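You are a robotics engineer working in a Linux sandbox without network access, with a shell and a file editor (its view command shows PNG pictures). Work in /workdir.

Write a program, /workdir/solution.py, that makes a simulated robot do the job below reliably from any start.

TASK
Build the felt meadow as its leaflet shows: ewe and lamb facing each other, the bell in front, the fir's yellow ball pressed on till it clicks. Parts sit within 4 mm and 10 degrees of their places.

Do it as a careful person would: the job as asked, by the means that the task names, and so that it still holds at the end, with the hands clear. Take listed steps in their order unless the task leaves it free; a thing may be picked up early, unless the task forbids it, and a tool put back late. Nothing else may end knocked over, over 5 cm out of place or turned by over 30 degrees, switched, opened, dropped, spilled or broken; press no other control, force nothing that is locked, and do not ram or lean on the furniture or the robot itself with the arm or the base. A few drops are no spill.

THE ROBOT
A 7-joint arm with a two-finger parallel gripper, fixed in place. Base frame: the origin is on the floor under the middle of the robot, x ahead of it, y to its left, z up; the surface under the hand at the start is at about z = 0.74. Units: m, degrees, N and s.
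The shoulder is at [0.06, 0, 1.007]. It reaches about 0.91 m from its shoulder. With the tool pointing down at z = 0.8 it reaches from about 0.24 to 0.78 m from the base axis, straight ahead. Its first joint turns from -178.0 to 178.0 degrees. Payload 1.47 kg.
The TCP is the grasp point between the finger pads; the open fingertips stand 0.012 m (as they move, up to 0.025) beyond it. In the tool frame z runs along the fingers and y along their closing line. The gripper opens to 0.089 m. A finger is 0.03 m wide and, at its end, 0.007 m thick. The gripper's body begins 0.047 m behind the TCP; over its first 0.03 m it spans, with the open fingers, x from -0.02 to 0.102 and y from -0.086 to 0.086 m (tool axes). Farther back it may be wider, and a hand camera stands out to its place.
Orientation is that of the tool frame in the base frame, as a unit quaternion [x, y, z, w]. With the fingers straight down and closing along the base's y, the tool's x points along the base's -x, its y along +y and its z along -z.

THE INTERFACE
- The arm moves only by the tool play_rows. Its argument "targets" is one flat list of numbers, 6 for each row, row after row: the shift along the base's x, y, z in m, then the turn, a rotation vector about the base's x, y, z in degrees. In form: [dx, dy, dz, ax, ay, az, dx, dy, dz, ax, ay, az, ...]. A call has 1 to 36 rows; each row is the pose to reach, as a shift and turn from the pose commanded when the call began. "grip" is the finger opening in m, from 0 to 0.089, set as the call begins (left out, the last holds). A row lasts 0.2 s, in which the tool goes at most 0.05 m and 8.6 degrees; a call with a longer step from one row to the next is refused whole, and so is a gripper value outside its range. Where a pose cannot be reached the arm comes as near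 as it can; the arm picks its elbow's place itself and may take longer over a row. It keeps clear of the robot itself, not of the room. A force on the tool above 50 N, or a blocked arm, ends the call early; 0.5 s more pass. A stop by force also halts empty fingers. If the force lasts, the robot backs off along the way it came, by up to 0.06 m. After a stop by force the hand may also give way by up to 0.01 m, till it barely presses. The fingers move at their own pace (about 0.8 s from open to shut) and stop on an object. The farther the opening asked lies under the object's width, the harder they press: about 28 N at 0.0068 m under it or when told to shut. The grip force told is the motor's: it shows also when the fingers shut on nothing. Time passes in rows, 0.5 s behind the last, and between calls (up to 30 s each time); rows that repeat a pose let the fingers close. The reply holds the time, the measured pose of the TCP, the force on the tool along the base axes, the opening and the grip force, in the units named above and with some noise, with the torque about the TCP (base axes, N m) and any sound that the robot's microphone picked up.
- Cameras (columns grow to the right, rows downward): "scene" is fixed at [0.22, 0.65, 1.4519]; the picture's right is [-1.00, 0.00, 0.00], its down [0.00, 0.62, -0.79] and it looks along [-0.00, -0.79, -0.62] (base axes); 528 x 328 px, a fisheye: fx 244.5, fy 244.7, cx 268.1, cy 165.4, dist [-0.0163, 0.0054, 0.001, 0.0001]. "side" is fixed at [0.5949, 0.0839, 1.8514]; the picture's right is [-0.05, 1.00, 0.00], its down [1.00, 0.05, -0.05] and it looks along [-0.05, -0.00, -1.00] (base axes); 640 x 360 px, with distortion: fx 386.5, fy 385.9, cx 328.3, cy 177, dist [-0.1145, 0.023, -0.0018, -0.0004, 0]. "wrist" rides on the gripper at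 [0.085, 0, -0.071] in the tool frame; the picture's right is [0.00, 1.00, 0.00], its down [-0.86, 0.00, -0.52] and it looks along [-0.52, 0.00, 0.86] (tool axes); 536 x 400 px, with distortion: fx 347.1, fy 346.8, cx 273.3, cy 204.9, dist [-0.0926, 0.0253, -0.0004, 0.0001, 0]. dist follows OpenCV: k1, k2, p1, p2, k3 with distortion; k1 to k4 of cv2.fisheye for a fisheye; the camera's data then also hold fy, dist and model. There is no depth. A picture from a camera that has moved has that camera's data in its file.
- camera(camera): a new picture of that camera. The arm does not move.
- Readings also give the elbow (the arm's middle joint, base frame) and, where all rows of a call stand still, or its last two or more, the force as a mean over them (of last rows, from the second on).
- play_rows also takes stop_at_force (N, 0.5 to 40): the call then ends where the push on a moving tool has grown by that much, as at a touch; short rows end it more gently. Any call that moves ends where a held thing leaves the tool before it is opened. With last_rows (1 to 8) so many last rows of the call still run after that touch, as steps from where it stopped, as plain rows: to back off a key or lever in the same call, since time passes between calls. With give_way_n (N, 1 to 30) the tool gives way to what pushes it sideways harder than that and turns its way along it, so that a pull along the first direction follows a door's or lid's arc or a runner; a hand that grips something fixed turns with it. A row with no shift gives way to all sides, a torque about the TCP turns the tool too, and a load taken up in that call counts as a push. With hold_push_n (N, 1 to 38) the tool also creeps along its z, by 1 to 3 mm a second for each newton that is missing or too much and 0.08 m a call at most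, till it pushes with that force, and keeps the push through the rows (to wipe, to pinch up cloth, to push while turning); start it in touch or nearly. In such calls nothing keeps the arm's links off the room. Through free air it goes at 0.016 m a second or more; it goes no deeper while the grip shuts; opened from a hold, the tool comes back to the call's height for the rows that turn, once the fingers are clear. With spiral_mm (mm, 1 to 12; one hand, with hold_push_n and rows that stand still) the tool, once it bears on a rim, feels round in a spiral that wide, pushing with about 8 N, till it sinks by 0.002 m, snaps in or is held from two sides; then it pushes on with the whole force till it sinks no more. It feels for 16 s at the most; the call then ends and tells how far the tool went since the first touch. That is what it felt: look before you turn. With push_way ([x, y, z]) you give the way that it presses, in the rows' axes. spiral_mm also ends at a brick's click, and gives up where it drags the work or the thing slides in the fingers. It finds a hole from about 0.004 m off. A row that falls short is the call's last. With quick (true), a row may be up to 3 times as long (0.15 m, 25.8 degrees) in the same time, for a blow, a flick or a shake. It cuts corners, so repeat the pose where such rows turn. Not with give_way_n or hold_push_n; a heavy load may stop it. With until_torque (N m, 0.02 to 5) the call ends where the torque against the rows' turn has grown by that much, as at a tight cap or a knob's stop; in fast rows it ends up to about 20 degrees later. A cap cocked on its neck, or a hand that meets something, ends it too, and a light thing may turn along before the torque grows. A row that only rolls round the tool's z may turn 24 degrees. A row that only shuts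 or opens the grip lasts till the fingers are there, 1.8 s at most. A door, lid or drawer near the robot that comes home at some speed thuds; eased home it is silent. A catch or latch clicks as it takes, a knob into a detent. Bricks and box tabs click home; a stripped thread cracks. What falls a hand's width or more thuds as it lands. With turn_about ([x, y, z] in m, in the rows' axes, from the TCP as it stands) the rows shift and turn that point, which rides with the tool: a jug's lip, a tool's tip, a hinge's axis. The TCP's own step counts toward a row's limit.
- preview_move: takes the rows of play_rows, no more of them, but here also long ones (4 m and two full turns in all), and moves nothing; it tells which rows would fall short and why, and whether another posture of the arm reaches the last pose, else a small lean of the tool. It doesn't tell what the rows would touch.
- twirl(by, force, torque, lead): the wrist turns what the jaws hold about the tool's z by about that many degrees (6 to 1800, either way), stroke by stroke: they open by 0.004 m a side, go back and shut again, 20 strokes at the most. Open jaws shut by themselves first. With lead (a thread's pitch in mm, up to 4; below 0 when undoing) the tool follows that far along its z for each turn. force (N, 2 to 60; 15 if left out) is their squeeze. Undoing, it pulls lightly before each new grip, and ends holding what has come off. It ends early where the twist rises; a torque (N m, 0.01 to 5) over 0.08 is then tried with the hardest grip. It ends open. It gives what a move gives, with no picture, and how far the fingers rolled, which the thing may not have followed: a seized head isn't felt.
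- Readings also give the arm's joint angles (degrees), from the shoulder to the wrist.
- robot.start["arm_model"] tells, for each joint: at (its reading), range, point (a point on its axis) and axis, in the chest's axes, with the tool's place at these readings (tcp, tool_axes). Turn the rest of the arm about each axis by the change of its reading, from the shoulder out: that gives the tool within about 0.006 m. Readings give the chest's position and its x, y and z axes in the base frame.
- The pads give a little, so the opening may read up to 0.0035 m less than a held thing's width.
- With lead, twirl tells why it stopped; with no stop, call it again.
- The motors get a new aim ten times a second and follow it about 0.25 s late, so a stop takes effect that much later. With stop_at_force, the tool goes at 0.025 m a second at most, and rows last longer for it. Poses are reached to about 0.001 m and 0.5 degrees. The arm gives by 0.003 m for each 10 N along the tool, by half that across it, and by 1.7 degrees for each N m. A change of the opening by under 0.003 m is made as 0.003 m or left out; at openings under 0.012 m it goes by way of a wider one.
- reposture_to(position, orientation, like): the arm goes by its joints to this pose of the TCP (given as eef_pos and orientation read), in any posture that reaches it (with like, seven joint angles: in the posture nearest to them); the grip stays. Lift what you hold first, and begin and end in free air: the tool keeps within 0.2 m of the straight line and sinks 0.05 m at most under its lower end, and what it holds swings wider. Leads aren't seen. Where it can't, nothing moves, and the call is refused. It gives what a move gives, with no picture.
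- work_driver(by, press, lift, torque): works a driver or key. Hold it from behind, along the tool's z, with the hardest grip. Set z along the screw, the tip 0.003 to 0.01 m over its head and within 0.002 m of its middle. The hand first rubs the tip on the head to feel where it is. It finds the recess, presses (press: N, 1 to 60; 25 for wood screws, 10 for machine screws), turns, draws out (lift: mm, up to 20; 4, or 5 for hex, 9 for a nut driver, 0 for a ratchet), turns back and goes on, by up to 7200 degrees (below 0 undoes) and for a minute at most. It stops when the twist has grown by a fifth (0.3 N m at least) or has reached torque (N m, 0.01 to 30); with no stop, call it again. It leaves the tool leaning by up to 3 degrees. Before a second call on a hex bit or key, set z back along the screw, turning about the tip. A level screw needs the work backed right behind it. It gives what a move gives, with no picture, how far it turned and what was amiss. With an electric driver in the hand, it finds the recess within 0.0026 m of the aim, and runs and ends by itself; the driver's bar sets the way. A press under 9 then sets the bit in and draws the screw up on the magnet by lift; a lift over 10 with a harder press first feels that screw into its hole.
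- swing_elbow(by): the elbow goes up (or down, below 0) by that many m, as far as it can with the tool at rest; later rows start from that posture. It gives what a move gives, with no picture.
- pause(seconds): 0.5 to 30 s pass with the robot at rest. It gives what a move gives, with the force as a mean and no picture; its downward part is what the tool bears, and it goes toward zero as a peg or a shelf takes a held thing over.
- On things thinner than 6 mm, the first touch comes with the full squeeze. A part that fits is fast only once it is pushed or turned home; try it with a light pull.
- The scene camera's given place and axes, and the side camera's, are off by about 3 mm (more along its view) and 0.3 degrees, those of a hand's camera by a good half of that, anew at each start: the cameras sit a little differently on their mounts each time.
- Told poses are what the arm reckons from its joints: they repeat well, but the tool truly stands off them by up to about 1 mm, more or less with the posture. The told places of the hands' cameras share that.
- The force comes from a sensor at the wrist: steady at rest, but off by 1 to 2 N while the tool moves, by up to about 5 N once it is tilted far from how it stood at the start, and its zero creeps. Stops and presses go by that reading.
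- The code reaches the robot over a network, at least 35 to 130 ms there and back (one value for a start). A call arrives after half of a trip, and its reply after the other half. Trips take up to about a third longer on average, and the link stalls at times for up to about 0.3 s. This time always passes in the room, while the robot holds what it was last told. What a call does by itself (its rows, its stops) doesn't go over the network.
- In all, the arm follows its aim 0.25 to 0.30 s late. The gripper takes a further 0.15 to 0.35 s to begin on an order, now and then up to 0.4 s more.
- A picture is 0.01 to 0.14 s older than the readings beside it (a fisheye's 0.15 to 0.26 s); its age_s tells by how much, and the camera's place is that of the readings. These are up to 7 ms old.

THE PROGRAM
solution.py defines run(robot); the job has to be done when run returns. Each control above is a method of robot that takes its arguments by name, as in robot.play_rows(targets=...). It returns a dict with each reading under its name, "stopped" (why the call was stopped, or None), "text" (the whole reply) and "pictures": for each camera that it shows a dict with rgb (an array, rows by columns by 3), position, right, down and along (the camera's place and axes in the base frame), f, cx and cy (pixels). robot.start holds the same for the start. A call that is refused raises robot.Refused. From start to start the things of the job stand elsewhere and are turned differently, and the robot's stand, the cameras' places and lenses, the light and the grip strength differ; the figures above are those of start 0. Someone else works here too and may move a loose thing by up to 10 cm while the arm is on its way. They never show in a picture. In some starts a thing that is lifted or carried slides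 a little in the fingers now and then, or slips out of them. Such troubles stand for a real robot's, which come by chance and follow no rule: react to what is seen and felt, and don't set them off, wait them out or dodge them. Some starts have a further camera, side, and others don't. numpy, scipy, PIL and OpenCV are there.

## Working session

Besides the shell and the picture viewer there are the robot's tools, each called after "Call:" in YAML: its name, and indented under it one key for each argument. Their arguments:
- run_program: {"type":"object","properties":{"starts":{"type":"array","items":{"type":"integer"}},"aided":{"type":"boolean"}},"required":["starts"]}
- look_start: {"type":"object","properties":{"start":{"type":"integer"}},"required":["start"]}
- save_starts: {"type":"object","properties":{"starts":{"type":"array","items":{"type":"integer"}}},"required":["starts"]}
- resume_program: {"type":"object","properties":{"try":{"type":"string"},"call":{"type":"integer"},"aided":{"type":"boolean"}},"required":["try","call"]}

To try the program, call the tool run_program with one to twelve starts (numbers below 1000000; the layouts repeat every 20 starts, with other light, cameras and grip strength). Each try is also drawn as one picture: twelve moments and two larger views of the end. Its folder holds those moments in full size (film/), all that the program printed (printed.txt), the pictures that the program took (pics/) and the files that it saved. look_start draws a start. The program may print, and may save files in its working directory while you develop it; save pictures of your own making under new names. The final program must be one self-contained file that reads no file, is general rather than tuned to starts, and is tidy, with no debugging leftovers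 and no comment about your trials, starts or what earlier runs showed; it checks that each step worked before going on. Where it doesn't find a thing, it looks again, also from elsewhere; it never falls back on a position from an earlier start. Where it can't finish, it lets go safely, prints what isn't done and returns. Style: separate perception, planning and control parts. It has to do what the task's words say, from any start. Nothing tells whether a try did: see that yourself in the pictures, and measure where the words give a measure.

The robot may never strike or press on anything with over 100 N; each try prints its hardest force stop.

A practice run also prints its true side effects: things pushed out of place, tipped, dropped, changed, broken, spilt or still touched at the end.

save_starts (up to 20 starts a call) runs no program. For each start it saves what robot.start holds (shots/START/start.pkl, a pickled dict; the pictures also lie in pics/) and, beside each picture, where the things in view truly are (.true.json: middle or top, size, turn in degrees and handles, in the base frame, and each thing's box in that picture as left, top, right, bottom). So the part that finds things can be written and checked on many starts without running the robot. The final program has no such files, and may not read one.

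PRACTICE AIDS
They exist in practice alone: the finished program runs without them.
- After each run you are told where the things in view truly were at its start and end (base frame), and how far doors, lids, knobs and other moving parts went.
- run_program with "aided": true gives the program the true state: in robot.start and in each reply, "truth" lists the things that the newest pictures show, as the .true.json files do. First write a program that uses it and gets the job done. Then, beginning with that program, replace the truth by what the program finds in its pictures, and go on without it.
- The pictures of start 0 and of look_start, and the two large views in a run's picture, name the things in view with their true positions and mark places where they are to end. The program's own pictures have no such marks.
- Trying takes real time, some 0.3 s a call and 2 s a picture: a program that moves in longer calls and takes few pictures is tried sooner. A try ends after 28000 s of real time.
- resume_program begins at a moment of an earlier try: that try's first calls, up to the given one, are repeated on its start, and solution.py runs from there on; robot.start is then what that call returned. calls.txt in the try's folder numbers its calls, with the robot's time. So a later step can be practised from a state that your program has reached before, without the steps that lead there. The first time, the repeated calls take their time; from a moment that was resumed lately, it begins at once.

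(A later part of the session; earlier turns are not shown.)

```bash
cd /workdir && ls && wc -l src/*.py && cat mk.sh && cat src/00_head.py src/10_parts.py
```

```text
data
dev
mk.sh
pics
runs
shots
solution.py
src
start0
tmp
   76 src/00_head.py
  287 src/10_parts.py
  523 src/20_vision.py
  134 src/25_scene.py
  366 src/30_plan.py
   92 src/40_arm.py
  389 src/50_job.py
 1867 total
#!/bin/bash
cd /workdir; if [ "$1" = final ]; then cat src/*.py > solution.py; else cat src/*.py dev/trace.py > solution.py; fi; python -c "exec(open('solution.py').read())" && wc -l solution.py
"""Builds the felt meadow: ewe, lamb and fir on the green slab.

Lengths are in mm and angles in degrees; a pose is a 4 x 4 matrix in the robot's base frame.
The file has five sections: the parts, perception, planning, control and the job itself.
"""
from dataclasses import dataclass, field
from functools import lru_cache
from itertools import product

import cv2
import numpy as np
from scipy import ndimage
from scipy.spatial import ConvexHull
from scipy.spatial.transform import Rotation

UP = np.array([0.0, 0.0, 1.0])


class Trouble(Exception):
    """A step did not go as planned; the job looks again and goes on from what it sees."""


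def pose(at=(0, 0, 0), rot=np.eye(3)):
    """One pose, or a stack of them."""
    out = np.zeros(np.broadcast_shapes(np.shape(at)[:-1], rot.shape[:-2]) + (4, 4))
    out[..., :3, :3], out[..., :3, 3], out[..., 3, 3] = rot, at, 1
    return out


def turn(axis, degrees):
    return Rotation.from_rotvec(np.multiply.outer(np.radians(degrees), axis)).as_matrix()


def carry(by, points):
    """The points, moved by a pose."""
    return np.asarray(points, float) @ by[:3, :3].T + by[:3, 3]


def shifted(start, by):
    return pose(start[..., :3, 3] + by, start[..., :3, :3])


def raised(start, by):
    return shifted(start, np.multiply.outer(by, UP))


def inverse(of):
    return np.linalg.inv(of)


def unit(vector):
    return vector / np.maximum(np.linalg.norm(vector, axis=-1, keepdims=True), 1e-9)


def wrap(degrees):
    return (degrees + 180) % 360 - 180


def heading(vector):
    return np.degrees(np.arctan2(vector[..., 1], vector[..., 0]))


def angle_between(a, b):
    return np.degrees(np.arccos(np.clip((unit(a) * unit(b)).sum(-1), -1, 1)))


def gap(a, b):
    """The distance between two poses' origins."""
    return float(np.linalg.norm(a[:3, 3] - b[:3, 3]))


def swing(a, b):
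    """The turn from one pose to another, as a rotation vector."""
    return Rotation.from_matrix(b[..., :3, :3] @ np.swapaxes(a[..., :3, :3], -1, -2)).as_rotvec(degrees=True)


# ---------------------------------------------------------------------------------------------
# The parts: what they look like, where they may be held and where the leaflet puts them.
# A part's origin is the middle of its underside; z is up and x is the way an animal faces.
# ---------------------------------------------------------------------------------------------

TABLE_TOP, MAT_TOP, SLAB_HEIGHT = 740.0, 749.0, 23.0
HOLE_DEPTH = 13.0


def oval(size, at, power=(2.0, 2.0), taper=0.0, steps=16, floor=0.0):
    """Points on a superellipsoid, cut off flat at the floor."""
    u, v = np.meshgrid(np.linspace(-np.pi / 2, np.pi / 2, steps // 2 + 1),
                       np.linspace(0, 2 * np.pi, steps, endpoint=False))
    ray = np.stack([np.sin(u), np.cos(u) * np.cos(v), np.cos(u) * np.sin(v)], -1).reshape(-1, 3)
    along, around = power
    girth = (abs(ray[:, 1:]) ** around).sum(1) ** (along / around)
    points = ray * (abs(ray[:, :1]) ** along + girth[:, None]) ** (-1 / along)
    points[:, 1] *= 1 - taper * points[:, 0]
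    return np.maximum(points * size + at, [-np.inf, -np.inf, floor])


def lathe(profile, at=(0, 0), steps=32):
    """Points on a round body from its (radius, height) profile."""
    angle = np.linspace(0, 2 * np.pi, steps, endpoint=False)
    return np.vstack([np.c_[at[0] + r * np.cos(angle), at[1] + r * np.sin(angle), np.full(steps, z)]
                      for r, z in profile])


def square(profile, at=(0, 0)):
    """Points on a square post from its (half width, height) profile."""
    return np.array([[at[0] + i * w, at[1] + j * w, z] for w, z in profile for i in (-1, 1) for j in (-1, 1)])


def box(xs, ys, zs):
    return np.array(list(product(xs, ys, zs)), float)


class Piece:
    """A convex piece of a part. One that faces a way is a flat mark on the part, such as a hole."""

    def __init__(self, points, colours, faces=None, weight=1.0):
        self.colours, self.weight = tuple(colours.split()), weight
        self.faces = None if faces is None else np.array(faces, float)
        if faces is not None:
            points = np.vstack([points, points - 0.1 * self.faces])
        self.hull = ConvexHull(points)
        self.corners = points[self.hull.vertices]
        self.planes = np.unique(self.hull.equations.round(6), axis=0)
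        self.middle = (points.min(0) + points.max(0)) / 2
        self.radius = np.linalg.norm(points - self.middle, axis=1).max()

    def entry(self, start, way, grown=0.0):
        """How far along its way each ray enters the piece; infinite where it misses."""
        start, way = np.broadcast_arrays(start, way)
        out = np.full(len(way), np.inf)
        near = np.linalg.norm(np.cross(self.middle - start, way), axis=1) < self.radius + 2 * grown
        slope = way[near] @ self.planes[:, :3].T + 1e-12
        reach = (grown - self.planes[:, 3] - start[near] @ self.planes[:, :3].T) / slope
        first, last = np.where(slope < 0, reach, -np.inf).max(1), np.where(slope > 0, reach, np.inf).min(1)
        out[near] = np.where(first < last, first, np.inf)
        return out

    def covers(self, points):
        return (points @ self.planes[:, :3].T + self.planes[:, 3]).max(1) < (0.0 if self.faces is None else 0.5)

    def dots(self, count):
        """Points spread over the surface, their normals, and the area that each stands for."""
        triangles = self.hull.points[self.hull.simplices]
        areas = np.linalg.norm(np.cross(*(triangles[:, 1:] - triangles[:, :1]).transpose(1, 0, 2)), axis=1) / 2
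        order = np.lexsort((heading(triangles.mean(1)), (triangles.mean(1)[:, 2] / 3).round()))
        chosen = order[np.searchsorted(np.cumsum(areas[order]), (np.arange(count) + 0.5) / count * areas.sum())]
        mix = np.random.default_rng(0).dirichlet([1, 1, 1], count)
        return (np.einsum("nk,nkd->nd", mix, triangles[chosen]), self.hull.equations[chosen, :3],
                np.full(count, areas.sum() / count))


@dataclass(eq=False)
class Hold:
    """A way to grip a part: where the pads meet it and how wide it is there."""
    at: tuple
    width: float
    bites: tuple                # how far the fingertips may reach past that place, best first
    ways: tuple = ()            # headings of the closing line in the part; any, if none is given
    rolls: tuple = (0,)         # how far the closing line may slope
    squeeze: float = None       # soft parts are held at this much under their width, others firmly


@dataclass(eq=False)
class Part:
    name: str
    pieces: list
    holds: list = field(default_factory=list)
    round: bool = False
    reversible: bool = False    # the same when turned over
    paint: object = None        # gives the colours of a point on the first piece, where they vary

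    def __post_init__(self):
        self.corners = np.maximum(np.vstack([piece.corners for piece in self.pieces]), [-np.inf, -np.inf, 0])
        self.middle = self.pieces[0].middle
        self.radius = np.linalg.norm(self.corners - self.middle, axis=1).max()
        self.height = self.corners[:, 2].max()
        self.colours = self.pieces[0].colours
        dots, self.palette = [], []
        for piece in self.pieces:
            points, normals, areas = piece.dots(360 if piece is self.pieces[0] else 50)
            bare = np.ones(len(points), bool) if piece.faces is None else normals @ piece.faces > 0.9
            for other in self.pieces:
                if other is not piece and piece.faces is None:
                    bare &= ~other.covers(points)
            for point, normal, area in zip(points[bare], normals[bare], areas[bare]):
                painted = self.paint and piece is self.pieces[0]
                colours = tuple(self.paint(point).split()) if painted else piece.colours
                if colours not in self.palette:
                    self.palette.append(colours)
                dots.append([*point, *normal, area * piece.weight, self.palette.index(colours)])
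        dots = np.array(dots, np.float32)
        self.dots, self.normals, self.areas, self.shades = dots[:, :3], dots[:, 3:6], dots[:, 6], dots[:, 7].astype(int)


def four(half_x, half_y, at=(0, 0)):
    return [(at[0] + i * half_x, at[1] + j * half_y) for i in (-1, 1) for j in (-1, 1)]


def hole(radius, z, at=(0, 0), faces=1, weight=2.0):
    return Piece(lathe([(radius, z)], at, 24), "shade dark", (0, 0, faces), weight)


def socket(z, at=(0, 0), faces=1):
    return Piece(square([(4.1, z)], at), "shade dark brown wood", (0, 0, faces), 2.0)


def leg(name, colour, radius, length, width, bite):
    profile = [(radius - 1.8, 0), (radius, 1.8), (radius, length - 1.8), (radius - 1.8, length)]
    return Part(name, [Piece(lathe(profile, steps=20), colour)],
                [Hold((0, 0, length - 7), width, (bite, 7, 4))], round=True, reversible=True)


def neck(x, seat, top, half):
    return Piece(square([(half, seat), (half, top - 0.8), (half - 0.8, top)], (x, 0)), "wood", weight=4.0)


def head(name, size, power, taper, level, ear, eye, colour, curls, width):
    pieces = [Piece(oval(size, (0, 0, level), power, taper, 28), f"{colour} {curls}"), socket(0, (-8.8, 0), -1)]
    for side in (-1, 1):
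        pieces.append(Piece(oval((4.6, 8.5, 2.5), np.multiply(ear, (1, side, 1))), colour, weight=1.5))
        pieces.append(Piece(oval((1.6, 1.6, 1.6), np.multiply(eye, (1, side, 1)), steps=10), "white", weight=3.0))

    def paint(point):
        if point[2] > 1.75 * level and -14 < point[0] < -4:
            return curls
        return f"{colour} {curls}" if point[2] > 1.4 * level and point[0] < 4 else colour

    cheeks = Hold((-1, 0, level), width, (9, 5), (90, -90))
    ends = Hold((0, 0, level), 2 * size[0], (8, 5), (0, 180))
    brow = Hold((3, 0, level + 2), width - 0.7, (7, 4), (90, -90))
    ears = Hold((ear[0], 0, ear[2]), 2 * (ear[1] + 8.7), (7,), (90, -90))
    return Part(name, pieces, [cheeks, ends, brow, ears], paint=paint)


def tier(name, rim, top, width):
    profile = [(rim - 1.2, 0), (rim, 1.5), (rim - 0.4, 7), (top, 20)]
    return Part(name, [Piece(lathe(profile, steps=40), "fir"), hole(4.3, 20), hole(4.3, 0, faces=-1)],
                [Hold((0, 0, 5.5), width, (4, 2.5))], round=True)


def ball(name, colour, radius, level):
    """A felt ball, which flattens where it stands on its hole."""
    return Part(name, [Piece(oval((radius,) * 3, (0, 0, level), steps=28, floor=-radius), colour)],
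                [Hold((0, 0, level), 2 * radius, (level - 1.5, 3), squeeze=5.5)], round=True)


EWE_AT, LAMB_AT, FIR_AT = (-90, 20), (35, -40), (112, 35)
EWE_HOLES, LAMB_HOLES = four(23, 13.5, EWE_AT), four(17.48, 10.26, LAMB_AT)
SLAB_HOLES = np.array(EWE_HOLES + LAMB_HOLES + [FIR_AT])
SLAB = Part("slab", [Piece(np.vstack([lathe([(22, 22.5), (22, SLAB_HEIGHT)], at, 16) for at in four(135, 55)]), "grass", weight=0.3),
                     Piece(np.vstack([lathe([(25, 0), (25, 22)], at, 16) for at in four(135, 55)]), "grass wood brown", weight=0)]
            + [hole(radius, SLAB_HEIGHT, at) for radius, at in zip([5.5] * 4 + [4.6] * 4 + [5.0], SLAB_HOLES)])
BLACK_LEG = leg("black leg", "dark", 5.25, 52, 10.8, 11)
BROWN_LEG = leg("brown leg", "brown", 4.4, 42, 9.2, 8)
EWE = Part("ewe's body",
           [Piece(oval((46.4, 28, 27.1), (0, 0, 25.4), (3.18, 3.17), steps=32), "white"), neck(27, 52.6, 71.5, 3.76),
            Piece(lathe([(2.55, 49.3), (2.55, 58.1), (1.8, 58.9)], (-34.2, 0), 12), "wood", weight=4.0),
            Piece(lathe([(10.1, 43), (10.1, 52.6)], (27, 0), 16), "white")]
           + [hole(5.8, 0, at, -1) for at in four(23, 13.5)],
           [Hold((0, 0, 25.4), 52.4, (13, 8), (90, -90), (0, 6, -6))])
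LAMB = Part("lamb's body",
            [Piece(oval((35.7, 21.3, 20.3), (0, 0, 19.7), (3.04, 3.31), steps=32), "beige"), neck(20.5, 39.9, 51.7, 3.6),
             Piece(oval((5.5, 4.5, 7.8), (-35.5, 0, 26.6)), "beige", weight=2.0),
             Piece(lathe([(10.6, 31), (10.6, 39.9)], (20.5, 0), 16), "beige")]
            + [hole(4.9, 0, at, -1) for at in four(17.48, 10.26)],
            [Hold((0, 0, 19.7), 40.0, (11, 7), (90, -90), (0, 6, -6))])
EWE_HEAD = head("ewe's head", (21.9, 13.0, 14.9), (2.53, 2.64), 0.11, 13.2, (-12, 18.5, 19.4), (6.15, 11.0, 18.7),
                "dark", "white", 26.8)
LAMB_HEAD = head("lamb's head", (19.0, 11.4, 13.65), (2.49, 2.45), 0.12, 11.8, (-12, 16.6, 17), (6, 9.9, 17),
                 "brown", "beige", 22.8)
COLLAR = Part("collar", [Piece(lathe([(12.6, 0), (13.8, 1.4), (13.8, 6.6), (12.6, 8)]), "red"), socket(8), socket(0, faces=-1),
                         Piece(oval((3.3, 3.3, 3.3), (17.7, 0, 4)), "yellow cloth wood", weight=4.0)],
              [Hold((0, 0, 5), 24.0, (4.5, 3), (90, -90))], reversible=True)
POMPOM = ball("tail pompom", "white", 9.0, 6.0)
BALL = ball("yellow ball", "yellow cloth", 11.0, 7.3)
TIERS = [tier("largest tier", 29, 14.8, 57.2), tier("large tier", 24.5, 13.1, 48.4),
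         tier("small tier", 20, 11.1, 38.8), tier("smallest tier", 15.5, 8.9, 30.4)]
TRUNK = Part("trunk", [Piece(lathe([(2.4, 0), (4.04, 1.65), (4.04, 125.35), (2.4, 127)], steps=16), "wood"),
                       Piece(lathe([(8.7, 14.4), (8.7, 34.6)], steps=20), "brown")],
             [Hold((0, 0, 105), 8.0, (18, 8, 4))], round=True)

# The purple board on which the kit is laid out, with its racks for the legs and two stands.
BOARD = Part("board", [Piece(box((-360, 360), (-170, 170), (0, 9)), "mat"),
                       Piece(box((-175, -15), (-124, -96), (9, 23)), "wood"),
                       Piece(box((15, 175), (-124, -96), (9, 23)), "wood"),
                       Piece(box((216, 244), (-54, -26), (9, 26)), "wood"),
                       Piece(lathe([(9, 9), (9, 16)], (-225, 25)), "wood", weight=0)])
STANDS = {BLACK_LEG: [pose((x, -110, 13)) for x in (-161, -117, -73, -29)],
          BROWN_LEG: [pose((x, -110, 13)) for x in (29, 73, 117, 161)],
          TRUNK: [pose((230, -40, 13))],
          COLLAR: [pose((-225, 25, 16), turn(UP, 10))]}


@dataclass(eq=False)
class Seat:
    """A place that the leaflet gives to a part."""
    part: Part
    base: Part
    at: np.ndarray              # the part's pose on its base
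    depth: float                # how far it sinks after it first meets the base
    enough: float               # how far in it must be before it may be let go
    mouth: tuple = (0, 0, 0)    # the point of the part that meets the base


SEATS = [
    *(Seat(BLACK_LEG, SLAB, pose((*at, SLAB_HEIGHT - HOLE_DEPTH)), HOLE_DEPTH, 6) for at in EWE_HOLES),
    *(Seat(BROWN_LEG, SLAB, pose((*at, SLAB_HEIGHT - HOLE_DEPTH)), HOLE_DEPTH, 6) for at in LAMB_HOLES),
    Seat(EWE, SLAB, pose((*EWE_AT, 53)), 9, 6),
    Seat(LAMB, SLAB, pose((*LAMB_AT, 43), turn(UP, 180)), 9, 6),
    Seat(POMPOM, EWE, pose((-34.2, 0, 50.2)), 8.7, 5.5),
    Seat(COLLAR, EWE, pose((27, 0, 52.6)), 18.9, 10),
    Seat(EWE_HEAD, EWE, pose((35.8, 0, 60.6)), 10.9, 7, (-8.8, 0, 0)),
    Seat(LAMB_HEAD, LAMB, pose((29.3, 0, 39.9)), 11.8, 7, (-8.8, 0, 0)),
    Seat(TRUNK, SLAB, pose((*FIR_AT, SLAB_HEIGHT - HOLE_DEPTH)), HOLE_DEPTH, 9),
    *(Seat(part, TRUNK, pose((0, 0, z)), 127 - z, 22) for part, z in zip(TIERS, (36.5, 56.5, 76.5, 96.5))),
    Seat(BALL, TRUNK, pose((0, 0, 117)), 10, 3),
]

# The hand, in the tool frame.
CAMERA_AT = np.array([85.0, 0.0, -70.7])
CAMERA_DIP = 58.85
CAMERA = pose(CAMERA_AT, turn([0, 1.0, 0], CAMERA_DIP - 90) @ turn(UP, 90))
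WIDEST = 88.0
PAD = 15.5                      # half the width of a finger


def fingertip(opening):
    """How far the fingertips stand beyond the TCP; they swing forward as they close."""
    return np.sqrt(55.0 ** 2 - (opening / 2 - 8.935) ** 2) - 30.04


def fingers(opening):
    """The corner points of each finger's end, its root and its link to the palm."""
    y, z = opening / 2, fingertip(opening)
    end = np.vstack([box((-12, 12), (y, y + 7), (z,)), box((-PAD, PAD), (y, y + 7.5), (z - 2,)),
                     box((-PAD, PAD), (y, y + 15), (z - 38,))])
    root = np.vstack([box((-PAD, PAD), (y, y + 15), (z - 38,)), box((-17, 17), (y + 4, y + 29), (z - 58,))])
    link = np.vstack([box((-19, 19), (y + 4, y + 41.5), (z - 58, z - 70)), box((-19, 19), (14, 66), (-85,))])
    return [points * (1, side, 1) for side in (-1, 1) for points in (end, root, link)]


def finger_edges(opening):
    """The straight edges of a fingertip that the camera sees against the bench."""
    edges = [((-14, 0, -22), (-14, 0, -5)), ((-10, 0, -1.65), (10, 0, -1.65)),
             ((13.6, 3.2, 0.25), (13.6, 6, 0.25)), ((15, 7.7, -4), (15, 7.7, -14))]
    return np.add(edges, (0, opening / 2, fingertip(opening)))


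# The rest of the hand: palm, knuckles, camera, cable box, body and wrist.
HAND = [box((-20, 20), (-45, 45), (-47, -85)), box((-25, 25), (-66, 66), (-75, -130)),
        box((20, 108), (-24, 24), (-58, -100)), box((-62, -40), (-30, 30), (-88, -130)),
        lathe([(42, -77), (42, -190)], steps=12), lathe([(50, -190), (50, -350)], steps=12)]


def furniture(x, y):
    """The heights of what stands round the board, in its frame: leaflet, laundry, cabinet and wall."""
    leaflet = np.where(abs(x) < 260, np.clip((y - 190) / 0.6, 0, 290), 0)
    laundry = np.clip(1.2 * (-418 - x), 0, 95)
    walls = (x > 405) & (y > 140) | (x > 472) & (y > -80) | (y > 390)
    return TABLE_TOP + np.maximum(leaflet, laundry) + 2000 * walls
```

```bash
cd /workdir && cat src/20_vision.py
```

```text
# ---------------------------------------------------------------------------------------------
# Perception: the parts' shapes are fitted to pictures of the wrist camera.
# ---------------------------------------------------------------------------------------------

# Mean and spread of (log brightness, warmth, violet), measured from the board's own colour.
COLOURS = {
    "mat": ((-0.05, 0.00, 0.00), (0.35, 0.07, 0.035)),
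    "grass": ((-0.07, 0.43, -0.65), (0.30, 0.08, 0.050)),
    "fir": ((-0.27, 0.02, -0.49), (0.26, 0.08, 0.085)),
    "wood": ((0.12, 0.66, -0.25), (0.36, 0.07, 0.022)),
    "beige": ((0.10, 0.48, -0.23), (0.30, 0.05, 0.018)),
    "brown": ((-0.38, 0.67, -0.15), (0.30, 0.09, 0.028)),
    "white": ((0.42, 0.19, -0.19), (0.26, 0.07, 0.022)),
    "dark": ((-0.65, 0.17, -0.18), (0.32, 0.07, 0.028)),
    "red": ((-0.25, 1.08, 0.33), (0.30, 0.16, 0.110)),
    "yellow": ((0.03, 1.12, -0.52), (0.30, 0.22, 0.075)),
    "cloth": ((-0.15, 1.10, -0.39), (0.42, 0.14, 0.045)),
    "shade": ((-1.35, 0.40, -0.35), (0.35, 0.40, 0.220)),
}
ODD_COLOUR = 0.15               # the likelihood of a colour that is none of these


def tones(rgb):
    logs = np.log(cv2.GaussianBlur(rgb.astype(np.float32), (0, 0), 0.6) + 10)
    red, green, blue = logs.transpose(2, 0, 1)
    return np.dstack([logs.mean(2), red - blue, (red + blue) / 2 - green])


def board_tone(rgb):
    """The colour of the purple board in this picture, or None if little of it shows."""
    tone = tones(rgb)
    purple = (tone[..., 2] > 0.11) & (tone[..., 1] < 0.3) & (tone[..., 0] > 3.8)
    return np.median(tone[purple], axis=0) if purple.mean() > 0.04 else None


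def evenly_lit(tone):
    """The tones without the patches of light and shade that show on the board and the grass."""
    small = tone[::4, ::4]
    board = (abs(small[..., 2]) < 0.06) & (abs(small[..., 1]) < 0.4)
    grass = (abs(small[..., 2] + 0.65) < 0.07) & (small[..., 1] > 0.3) & (small[..., 0] > -0.6)
    known = np.float32(board | grass)
    light = (small - grass[..., None] * np.float32(COLOURS["grass"][0])) * known[..., None] * np.float32([1, 1, 0])
    wide = cv2.GaussianBlur(light, (0, 0), 20) / (cv2.GaussianBlur(known, (0, 0), 20)[..., None] + 0.02)
    local = (cv2.GaussianBlur(light, (0, 0), 6) + 0.05 * wide) / (cv2.GaussianBlur(known, (0, 0), 6)[..., None] + 0.05)
    return tone - cv2.resize(np.maximum(local, wide), tone.shape[1::-1])


@dataclass(eq=False)
class Thing:
    """A part at the pose where it was last seen."""
    part: Part
    pose: np.ndarray

    @property
    def middle(self):
        return carry(self.pose, self.part.middle)

    @property
    def tilt(self):
        return float(angle_between(self.pose[:3, 2], UP))


class View:
    """A picture with its camera. The mount is the camera's pose in the tool frame."""

    def __init__(self, picture, tool, opening, tone, mount):
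        self.focal = np.array([picture["f"], picture["fy"]])
        self.centre = np.array([picture["cx"], picture["cy"]])
        self.distortion = np.array(picture["dist"], float)
        self.tones = tones(picture["rgb"]) - np.float32(tone)
        self.size = np.array(self.tones.shape[1::-1])
        layers, likely = cv2.split(evenly_lit(self.tones)), {}
        for name, (means, spreads) in COLOURS.items():
            misfit = 1 + sum(((layer - mean) / spread) ** 2 for layer, mean, spread in zip(layers, means, spreads)) / 6
            likely[name] = cv2.pow(misfit, -5) / float(np.prod(spreads))
        total = sum(likely.values()) + ODD_COLOUR
        self._chances = {name: (value / total * 255).astype(np.uint8) for name, value in likely.items()}
        self._mixes, self.tool, self.opening = {}, tool, opening
        self.remount(mount)
        self.clear = ~self.shadow([carry(tool, points) for points in fingers(opening)], 3)

    def remount(self, mount):
        self.pose = self.tool @ mount
        self.at = self.pose[:3, 3]

    def chance(self, colours):
        """For each pixel, the chance that it has one of these colours."""
        if colours not in self._mixes:
            share = sum(self._chances[name].astype(np.float32) for name in colours) / 255
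            self._mixes[colours] = 2 * share / (1 + share)
        return self._mixes[colours]

    def flat(self, points):
        """The points on the camera's unit image plane, and their depths."""
        local = (points - self.at) @ self.pose[:3, :3]
        depth = np.maximum(local[..., 2:], 5.0)
        return local[..., :2] / depth, depth

    def pixels(self, points):
        flat = self.flat(points)[0]
        x, y = flat[..., 0], flat[..., 1]
        k1, k2, p1, p2, k3 = self.distortion
        r2 = np.minimum(x * x + y * y, 1.5)
        bend = 1 + r2 * (k1 + r2 * (k2 + r2 * k3))
        return np.stack([x * bend + 2 * p1 * x * y + p2 * (r2 + 2 * x * x),
                         y * bend + p1 * (r2 + 2 * y * y) + 2 * p2 * x * y], -1) * self.focal + self.centre

    def on_level(self, pixels, z):
        """Where the rays through these pixels meet a level plane."""
        lens = np.array([[self.focal[0], 0, self.centre[0]], [0, self.focal[1], self.centre[1]], [0, 0, 1]])
        flat = cv2.undistortPoints(np.reshape(pixels, (-1, 1, 2)).astype(float), lens, self.distortion)[:, 0]
        rays = np.c_[flat, np.ones(len(flat))] @ self.pose[:3, :3].T
        return self.at + rays * ((z - self.at[2]) / np.minimum(rays[:, 2], -1e-3))[:, None]

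    def shadow(self, shapes, margin):
        """The pixels that these convex point sets cover."""
        mask = np.zeros(self.size[::-1], np.uint8)
        for points in shapes:
            outline = cv2.convexHull(np.clip(self.pixels(points), -5000, 5000).round().astype(np.int32))
            cv2.fillConvexPoly(mask, outline, 1)
        return cv2.dilate(mask, np.ones((2 * margin + 1,) * 2, np.uint8)) > 0

    def read(self, image, pixels):
        """An image's values at these pixels; zero outside it."""
        grid = pixels.reshape(len(pixels), -1, 2).astype(np.float32)
        values = cv2.remap(image, grid[..., 0], grid[..., 1], cv2.INTER_LINEAR)
        return values.reshape(pixels.shape[:-1] + image.shape[2:])

    def shows(self, points, margin=3):
        """Whether the points lie in the picture and not behind the fingers."""
        pixels = self.pixels(points)
        inside = ((pixels >= margin) & (pixels < self.size - margin)).all(-1)
        column, row = np.clip(pixels, 0, self.size - 1).astype(int).T
        return inside & self.clear[row, column]


def first_hits(eye, points, pieces, place, grown=0.0):
    """For each piece, how far beyond each point the line of sight enters it."""
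    back = inverse(place)
    start, local = carry(back, eye), carry(back, points)
    distance = np.linalg.norm(local - start, axis=1)
    return [piece.entry(start, unit(local - start), grown) - distance for piece in pieces]


def in_the_way(view, thing, others):
    """Those of the others that overlap a thing in this view."""
    def cone(of):
        way = of.middle - view.at
        return way, np.degrees(np.arcsin(min(1.0, of.part.radius / np.linalg.norm(way))))

    way, width = cone(thing)
    return [other for other in others if other is not thing
            and angle_between(way, cone(other)[0]) < width + cone(other)[1]]


def unhidden(view, points, others):
    seen = view.shows(points)
    for other in others:
        solids = [piece for piece in other.part.pieces if piece.faces is None]
        for beyond in first_hits(view.at, points, solids, other.pose, 0.6):
            seen &= beyond > -2.0
    return seen


def outline(view, thing, others):
    """The edges of a thing that this view should show: (piece, points, outward normals in the picture)."""
    pieces = thing.part.pieces
    for piece in pieces:
        corners = carry(thing.pose, piece.corners)
        turned_away = piece.faces is not None and (thing.pose[:3, :3] @ piece.faces) @ unit(view.at - corners[0]) < 0.3
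        if turned_away or not piece.weight:
            continue
        flat = view.flat(corners)[0] * view.focal
        ring = cv2.convexHull(flat.astype(np.float32), returnPoints=False)[:, 0]
        sides = flat[np.roll(ring, -1)] - flat[ring]
        lengths = np.linalg.norm(sides, axis=1) + 1e-9
        ends = np.cumsum(lengths)
        marks = np.arange(0.3, ends[-1], max(2.0, ends[-1] / 300))
        side = np.searchsorted(ends, marks)
        share = (1 - (ends[side] - marks) / lengths[side])[:, None]
        points = corners[ring[side]] * (1 - share) + corners[np.roll(ring, -1)[side]] * share
        normals = sides[side][:, ::-1] * (1, -1) / lengths[side, None]
        seen = unhidden(view, points, others)
        solids = [other for other in pieces if other is not piece and other.faces is None and other.weight]
        for other, beyond in zip(solids, first_hits(view.at, points, solids, thing.pose)):
            seen &= np.isinf(beyond) if other.colours[0] == piece.colours[0] else beyond > -1.0
        if seen.any():
            yield piece, points[seen], normals[seen]


def find_edges(view, chance, points, normals, reach):
    """Along each normal, the offset in pixels of the nearest fitting edge, and its strength."""
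    steps = np.arange(-reach - 3, reach + 3.1, 0.5)
    lines = view.pixels(points)[:, None] + normals[:, None] * steps[:, None]
    across = (normals[:, ::-1] * (1, -1))[:, None]
    tone = sum(view.read(view.tones, lines + k * across) for k in (-1, 0, 1)) * np.array([1.0, 2.1, 2.45]) / 3
    sums = np.cumsum(sum(view.read(chance, lines + k * across) for k in (-1, 0, 1)) / 3, axis=1)
    slope = np.linalg.norm(tone[:, 7:-5] - tone[:, 5:-7], axis=2)
    step = np.clip((sums[:, 5:-7] - sums[:, :-12] - sums[:, 11:-1] + sums[:, 6:-6]) / 5, 0, 1)
    steps = steps[6:-6]
    merit = slope * (0.12 + step) * np.exp(-(steps / reach) ** 2)
    rows, best = np.arange(len(points)), np.clip(merit.argmax(1), 1, len(steps) - 2)
    before, peak, after = (slope[rows, best + k] for k in (-1, 0, 1))
    nudge = 0.25 * np.clip((before - after) / np.minimum(before - 2 * peak + after, -1e-6), -2, 2)
    return steps[best] + nudge, np.minimum(peak / 0.12, 1) * (0.25 + step[rows, best])


def misfits(view, chance, points, normals, reach):
    """For points on an edge: how their pixels move with them, how far off the edge is seen, and their weights."""
    offsets, strengths = find_edges(view, chance, points, normals, reach)
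    flat, depth = view.flat(points)
    slopes = np.c_[normals, -(normals * flat).sum(1)] @ view.pose[:3, :3].T * view.focal[0] / depth
    return slopes, offsets, 0.6 * strengths / (1 + (offsets / max(0.8, reach / 2.5)) ** 2)


def levers(points, slopes, pivot):
    """How the misfits change with a shift (mm) and a turn (degrees) about the pivot."""
    return np.c_[slopes, np.radians(np.cross(points - pivot, slopes))]


def nudged(start, step, pivot):
    rot = Rotation.from_rotvec(step[3:6], degrees=True).as_matrix()
    return pose(pivot + step[:3] - rot @ pivot, rot) @ start


def refine(thing, views, others, spread, reaches=(6, 4, 2.5, 2), axes=np.eye(3), pivot=None):
    """The thing moved to fit the edges in the views. The spread tells how far it may be off along and
    about the axes, which pass through a point of the part."""
    pivot = thing.part.middle if pivot is None else pivot
    to_axes = np.kron(np.eye(2), axes.T) / np.array(spread, float)[:, None]
    fitted, moved = Thing(thing.part, thing.pose), np.zeros(6)
    near = [in_the_way(view, thing, others) for view in views]
    for reach in reaches:
        centre = carry(fitted.pose, pivot)
        normal, pull = np.zeros((7, 7)), np.zeros(7)
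        normal[:6, :6] = to_axes.T @ to_axes
        normal[6, 6] = 8.0      # blur makes all edges lie a little farther out or in
        pull[:6] = -normal[:6, :6] @ moved
        for view, blockers in zip(views, near):
            for piece, points, normals in outline(view, fitted, blockers):
                slopes, offsets, weights = misfits(view, view.chance(piece.colours), points, normals, reach)
                rows = np.c_[levers(points, slopes, centre), np.ones(len(points))]
                normal += piece.weight * rows.T @ (rows * weights[:, None])
                pull += piece.weight * rows.T @ (offsets * weights)
        step = np.linalg.solve(normal, pull)[:6]
        fitted.pose, moved = nudged(fitted.pose, step, centre), moved + step
    return fitted


@dataclass
class Match:
    seen: float                 # how much of the thing the best view shows
    fill: float                 # how well the colours agree there
    edge: float                 # how much of its outline lies on a fitting edge

    @property
    def score(self):
        return self.fill * self.edge

    @property
    def good(self):
        return self.seen > 0.15 and self.fill > 0.3 and self.edge > 0.4 and self.score > 0.25


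def match(thing, views, others):
    """How well the views agree with a thing at its pose."""
    part = thing.part
    points, normals = carry(thing.pose, part.dots), part.normals @ thing.pose[:3, :3].T
    seen, fills, edges = 0.0, np.zeros(2), np.zeros(2)
    for view in views:
        blockers = in_the_way(view, thing, others)
        facing = part.areas * np.clip((normals * unit(view.at - points)).sum(1) - 0.2, 0, 1)
        weights = facing * unhidden(view, points, blockers)
        if not weights.any():
            continue
        solids = [piece for piece in part.pieces if piece.faces is None]
        weights = weights * (np.min(first_hits(view.at, points, solids, thing.pose), axis=0) > -1.5)
        seen = max(seen, weights.sum() / facing.sum())
        pixels, weights = view.pixels(points), weights / np.linalg.norm(view.at - thing.middle) ** 2
        for shade, colours in enumerate(part.palette):
            mine = part.shades == shade
            fills += (view.read(view.chance(colours), pixels[mine]) * weights[mine]).sum(), weights[mine].sum()
        for piece, rim, outward in outline(view, thing, blockers):
            offsets, strengths = find_edges(view, view.chance(piece.colours), rim, outward, 3)
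            edges += piece.weight * np.array([(np.minimum(strengths / 0.6, 1) * np.exp(-(offsets / 1.8) ** 2)).sum(), len(rim)])
    return Match(seen, fills[0] / max(fills[1], 1e-12), edges[0] / max(edges[1], 1.0))


def rectangle(views, colour, z):
    """The pose and size of the rectangle round the largest patch of a colour, or None."""
    points = []
    for view in views:
        patch = cv2.morphologyEx(np.uint8((view.chance((colour,)) > 0.7) & view.clear), cv2.MORPH_OPEN, np.ones((5, 5)))
        count, labels, stats, _ = cv2.connectedComponentsWithStats(patch)
        if count > 1 and stats[1:, 4].max() > 3000:
            rows, columns = np.nonzero(labels[::2, ::2] == 1 + stats[1:, 4].argmax())
            points.append(view.on_level(2 * np.c_[columns, rows], z)[:, :2])
    if not points:
        return None
    (x, y), size, angle = cv2.minAreaRect(np.vstack(points).astype(np.float32))
    return pose((x, y, z), turn(UP, angle + (90 if size[1] > size[0] else 0))), sorted(size, reverse=True)


def flat_thing(part, views, z, earlier=None):
    """The board or the slab, lying at this height, if the views show its whole length and width.
    If it was seen earlier, it has not been turned end for end since."""
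    top = part.pieces[0].corners
    found = rectangle(views, part.colours[0], z + top[:, 2].max())
    if found is None or np.abs(np.array(found[1]) - np.ptp(top, axis=0)[:2]).max() > 25:
        return None
    ways = [Thing(part, found[0] @ pose((0, 0, -top[:, 2].max()), turn(UP, yaw))) for yaw in (0, 180)]
    ways = [refine(way, views, [], (8, 8, 0.01, 0.01, 0.01, 3), (8, 5, 3, 2)) for way in ways
            if earlier is None or way.pose[:3, 0] @ earlier.pose[:3, 0] >= 0]
    return max(ways, key=lambda way: match(way, views, []).score)


def calibrate(views):
    """The camera's mount, fitted to the outline of the open fingertips."""
    mount, moved = CAMERA, np.zeros(6)
    stiffness = np.diag(1 / np.array([2, 2, 3, 0.1, 0.1, 0.2]) ** 2)
    for reach in (12, 6, 3, 2):
        normal, pull = stiffness.copy(), -stiffness @ moved
        for view in views:
            view.remount(mount)
            chance = view.chance(("dark", "shade"))
            for side, ends in product((-1, 1), finger_edges(view.opening)):
                points = carry(view.tool, np.linspace(*ends, 12) * (1, side, 1))
                along = unit(np.diff(view.flat(points[[0, -1]])[0], axis=0)).repeat(len(points), 0)
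                slopes, offsets, weights = misfits(view, chance, points, along[:, ::-1] * (side, -side), reach)
                rows = -levers(points, slopes, view.at) @ np.kron(np.eye(2), view.pose[:3, :3])
                normal += rows.T @ (rows * weights[:, None])
                pull += rows.T @ (offsets * weights)
        step = np.linalg.solve(normal, pull)
        mount, moved = mount @ nudged(np.eye(4), step, np.zeros(3)), moved + step
    for view in views:
        view.remount(mount)
    return mount


def trust(view, others):
    """How much a pixel's colour tells: nothing on the fingers and on known things, and little beside the
    board, where bench and floor have colours like the parts'."""
    shapes = [carry(other.pose, piece.corners) for other in others if other.part not in (BOARD, SLAB)
              for piece in other.part.pieces if piece.faces is None]
    board = next(other for other in others if other.part is BOARD)
    tiles = [carry(board.pose, box((x, x + 90), (y, y + 85), (9,))) for x in range(-360, 360, 90) for y in range(-170, 170, 85)]
    on_board = view.shadow([tile for tile in tiles if np.abs(view.flat(tile)[0]).max() < 3], 0)
    return np.where(on_board, 1, 0.3).astype(np.float32) * (view.clear & ~view.shadow(shapes, 1))


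def blobs(view, part, others, relief):
    """Places where this view shows a patch of about the part's colour and size, with their strengths."""
    girth = np.sqrt(part.areas.sum() / 4) * view.focal[0] / max(view.at[2] - MAT_TOP, 100)
    chance = view.chance(part.colours) * trust(view, others)
    response = cv2.GaussianBlur(chance, (0, 0), girth / 3.5) - cv2.GaussianBlur(chance, (0, 0), girth / 1.2)
    rows, columns = np.nonzero((response > 0.08) & (response == ndimage.maximum_filter(response, int(girth) | 1)))
    if not len(rows):
        return []
    pixels = np.c_[columns, rows]
    rise = min(part.middle[2], part.radius / 2)
    points = view.on_level(pixels, MAT_TOP + rise)
    points = view.at + (points - view.at) * ((view.at[2] - relief.height(points) - rise)
                                             / (view.at[2] - points[:, 2]))[:, None]
    return [(point, strength) for point, strength in zip(points, response[rows, columns]) if relief.on_table(point)]


def stances(part, count):
    """Orientations for a part that may lie any way, with so many ways to tip; the upright ones come first."""
    index = np.arange(count)
    tips, sides = np.degrees(np.arccos(1 - 2 * index / (count - 1))), index * 137.5
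    axes = np.c_[np.cos(np.radians(sides)), np.sin(np.radians(sides)), np.zeros(count)]
    tipped = Rotation.from_rotvec(axes * tips[:, None], degrees=True).as_matrix()
    return (tipped[:, None] @ turn(UP, np.arange(0, 360, 360 if part.round else 18))).reshape(-1, 3, 3)


class Search:
    """Scores many poses of a part at once by the colours on which its surface would fall."""

    def __init__(self, part, views, others, relief):
        self.part, self.views, self.relief = part, views, relief
        self.votes = []
        for view in views:
            votes, weight = np.array([2 * view.chance(colours) - 1 for colours in part.palette]), trust(view, others)
            self.votes.append(np.pad(votes * np.where(votes > 0, weight, weight > 0), [(0, 0), (1, 1), (1, 1)]))

    def score(self, rots, middles):
        """The scores, and the middles raised or lowered so that the part rests on what is under it."""
        dots = np.maximum(self.part.dots, [-np.inf, -np.inf, 0])
        points = np.float32(dots - self.part.middle) @ np.float32(rots).transpose(0, 2, 1)
        middles = middles.copy()
        middles[:, 2] = (self.relief.height(points + np.float32(middles)[:, None]) - points[..., 2]).max(1)
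        points += middles[:, None]
        total = 0
        for view, votes in zip(self.views, self.votes):
            facing = np.maximum(np.einsum("hd,hdk->hk", unit(view.at - middles), rots) @ self.part.normals.T, 0)
            column, row = np.moveaxis(np.clip(view.pixels(points) + 1.5, 0, view.size + 1).astype(int), -1, 0)
            total = total + (facing * votes[self.part.shades, row, column]) @ self.part.areas
        return total, middles

    def climb(self, rot, middle, steepest):
        """The best pose near a given one that is tipped by no more than so much."""
        rng, best = np.random.default_rng(0), (-np.inf, rot, middle)
        for width in (1.0, 1.0, 0.7, 0.5, 0.35, 0.25, 0.15):
            rots = Rotation.from_rotvec(rng.normal(0, 14 * width, (50, 3)), degrees=True).as_matrix() @ best[1]
            rots[angle_between(rots[:, :, 2], UP) > steepest] = best[1]
            scores, middles = self.score(rots, best[2] + rng.normal(0, (2 + self.part.radius / 8) * width, (50, 3)))
            best = max(best, (scores.max(), rots[scores.argmax()], middles[scores.argmax()]), key=lambda b: b[0])
        return best

    def poses(self, near, count):
        """The best poses near a point: about upright, either way round, and a few that are turned otherwise."""
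        part = self.part
        rots = stances(part, 90 if part.round else 40)
        scores, middles = self.score(rots, np.tile(near, (len(rots), 1)))
        likeness = lambda a, b: a[:, 2] @ b[:, 2] if part.round else (np.trace(a.T @ b) - 1) / 2
        _, rot, middle = self.climb(rots[scores[:1 if part.round else 20].argmax()], near, 25)
        upright = [self.climb(turn(UP, yaw) @ rot, middle, 25) for yaw in ((0,) if part.round else (0, 180))]
        starts = []
        for index in np.argsort(-scores):
            if len(starts) < 2 * count and all(likeness(rots[index], rots[other]) < 0.8 for other in starts):
                starts.append(index)
        tipped = sorted((self.climb(rots[index], middles[index], 180) for index in starts), key=lambda b: -b[0])
        return [Thing(part, pose(middle - rot @ part.middle, rot)) for _, rot, middle in upright + tipped[:count]]


def turned_over(thing):
    return Thing(thing.part, thing.pose @ pose((0, 0, thing.part.height), turn([1.0, 0, 0], 180)))


def right_way_up(thing):
    return turned_over(thing) if thing.part.reversible and thing.tilt > 90 else thing


def stood_up(thing):
    """The thing turned upright about its middle, the shortest way."""
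    axis = unit(np.cross(thing.pose[:3, 2], UP) + (1e-6, 0, 0))
    return Thing(thing.part, nudged(thing.pose, np.r_[0, 0, 0, axis * thing.tilt], thing.middle))


def standing(thing, views, others, relief):
    """The fit of a thing as standing upright on what is under it."""
    thing = stood_up(thing)
    thing.pose[2, 3] = relief.height(thing.pose[:3, 3])
    return refine(thing, views, others, (5, 5, 0.3, 0.05, 0.05, 0.01 if thing.part.round else 10))


def rivals(thing):
    """Poses in which a part has much the same outline."""
    turns = [(180, 0, 0)] if thing.part.round else [(0, 0, 180), (180, 0, 0), (0, 180, 0), (90, 0, 0), (-90, 0, 0)]
    return [Thing(thing.part, thing.pose @ nudged(np.eye(4), np.r_[0, 0, 0, by], thing.part.middle)) for by in turns]


def neighbours(thing):
    """Poses a little way off on every side."""
    steps = np.vstack([sign * np.diag([4, 4, 0, 13, 13, 0])[[0, 1, 3, 4]] for sign in (-1, 1)])
    return [Thing(thing.part, nudged(thing.pose, step, thing.middle)) for step in steps]


def hole_way(ball, views, others):
    """The way that a ball's hole faces, if a view shows it as a dark spot; else None."""
    ways = stances(ball.part, 600)[:, :, 2]
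    across = unit(np.cross(ways, (0.31, 0.57, 0.76)))
    around = [np.cos(k) * across + np.sin(k) * np.cross(ways, across) for k in np.arange(8) * np.pi / 4]
    spots = np.array([[unit(ways + size * side) for side in around] for size in (0.15, 0.62)])
    points = ball.middle + ball.part.holds[0].width / 2 * spots
    darkness = np.zeros(len(ways))
    for view in views:
        inner, outer = view.read(view.tones[..., 0], view.pixels(points))
        seen = (ways @ unit(view.at - ball.middle) > 0.55) & unhidden(view, points[0, 0], in_the_way(view, ball, others))
        darkness += seen * (np.sort(outer, axis=0)[1] - inner.mean(0))
    return ways[darkness.argmax()] if darkness.max() > 0.2 else None


def locate_ball(part, views, near, others, relief):
    """A ball stands upright unless its hole shows."""
    start = Search(part, views, others, relief).poses(near, 1)[0]
    ball = refine(start, views, others, (5, 5, 2.5, 0.01, 0.01, 0.01), (6, 4, 3, 2.5, 2))
    rating, way = match(ball, views, others), hole_way(ball, views, others)
    if way is not None:
        axis = unit(np.cross(way, UP) + (1e-6, 0, 0))
        return Thing(part, nudged(ball.pose, np.r_[0, 0, 0, axis * angle_between(way, -UP)], ball.middle)), rating
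    return (standing(ball, views, others, relief) if len(views) == 1 else ball), rating


def locate(part, views, near, others, relief, count=4, earlier=()):
    """The pose near a point that fits the views best, and its match; upright, unless they say otherwise."""
    if part in (POMPOM, BALL):
        return locate_ball(part, views, near, others, relief)

    def fit(start):
        thing = right_way_up(refine(start, views, others, (5, 5, 2.5, 12, 12, 12), (12, 9, 6, 4, 3, 2)))
        return thing, match(thing, views, others)

    def merit(pair):
        return pair[1].score * (1.04 if pair[0].tilt < 10 else 1)

    fits = [fit(start) for start in Search(part, views, others, relief).poses(near, count) + list(earlier)]
    for alike, steepest in ((neighbours, 35), (rivals, 180), (neighbours, 180))[:count - 1]:
        if max(map(merit, fits)) < 0.7:
            fits += map(fit, alike(max(fits, key=lambda pair: merit(pair) * (pair[0].tilt < steepest))[0]))
    thing, rating = max(fits, key=merit)
    if thing.tilt < 6 and abs(thing.pose[2, 3] - relief.height(thing.pose[:3, 3])) < 3:
        thing = standing(thing, views, others, relief)
    return thing, rating


def find(part, views, others, relief):
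    """The best fit of a part anywhere in the views, or None."""
    spots = sorted((spot for view in views for spot in blobs(view, part, others, relief)), key=lambda spot: -spot[1])
    tried, best = [], None
    for point, _ in spots:
        if len(tried) < 6 and all(np.linalg.norm((point - other)[:2]) > 0.6 * part.radius for other in tried):
            tried.append(point)
            showing = sorted((view for view in views if view.shows(point[None])[0]),
                             key=lambda view: np.linalg.norm(view.at - point))
            found = locate(part, showing[:2], point, others, relief, 3) if showing else None
            if found and found[1].good and (best is None or found[1].score > best[1].score):
                best = found
            if best and best[1].score > 0.7:
                break
    return best
```

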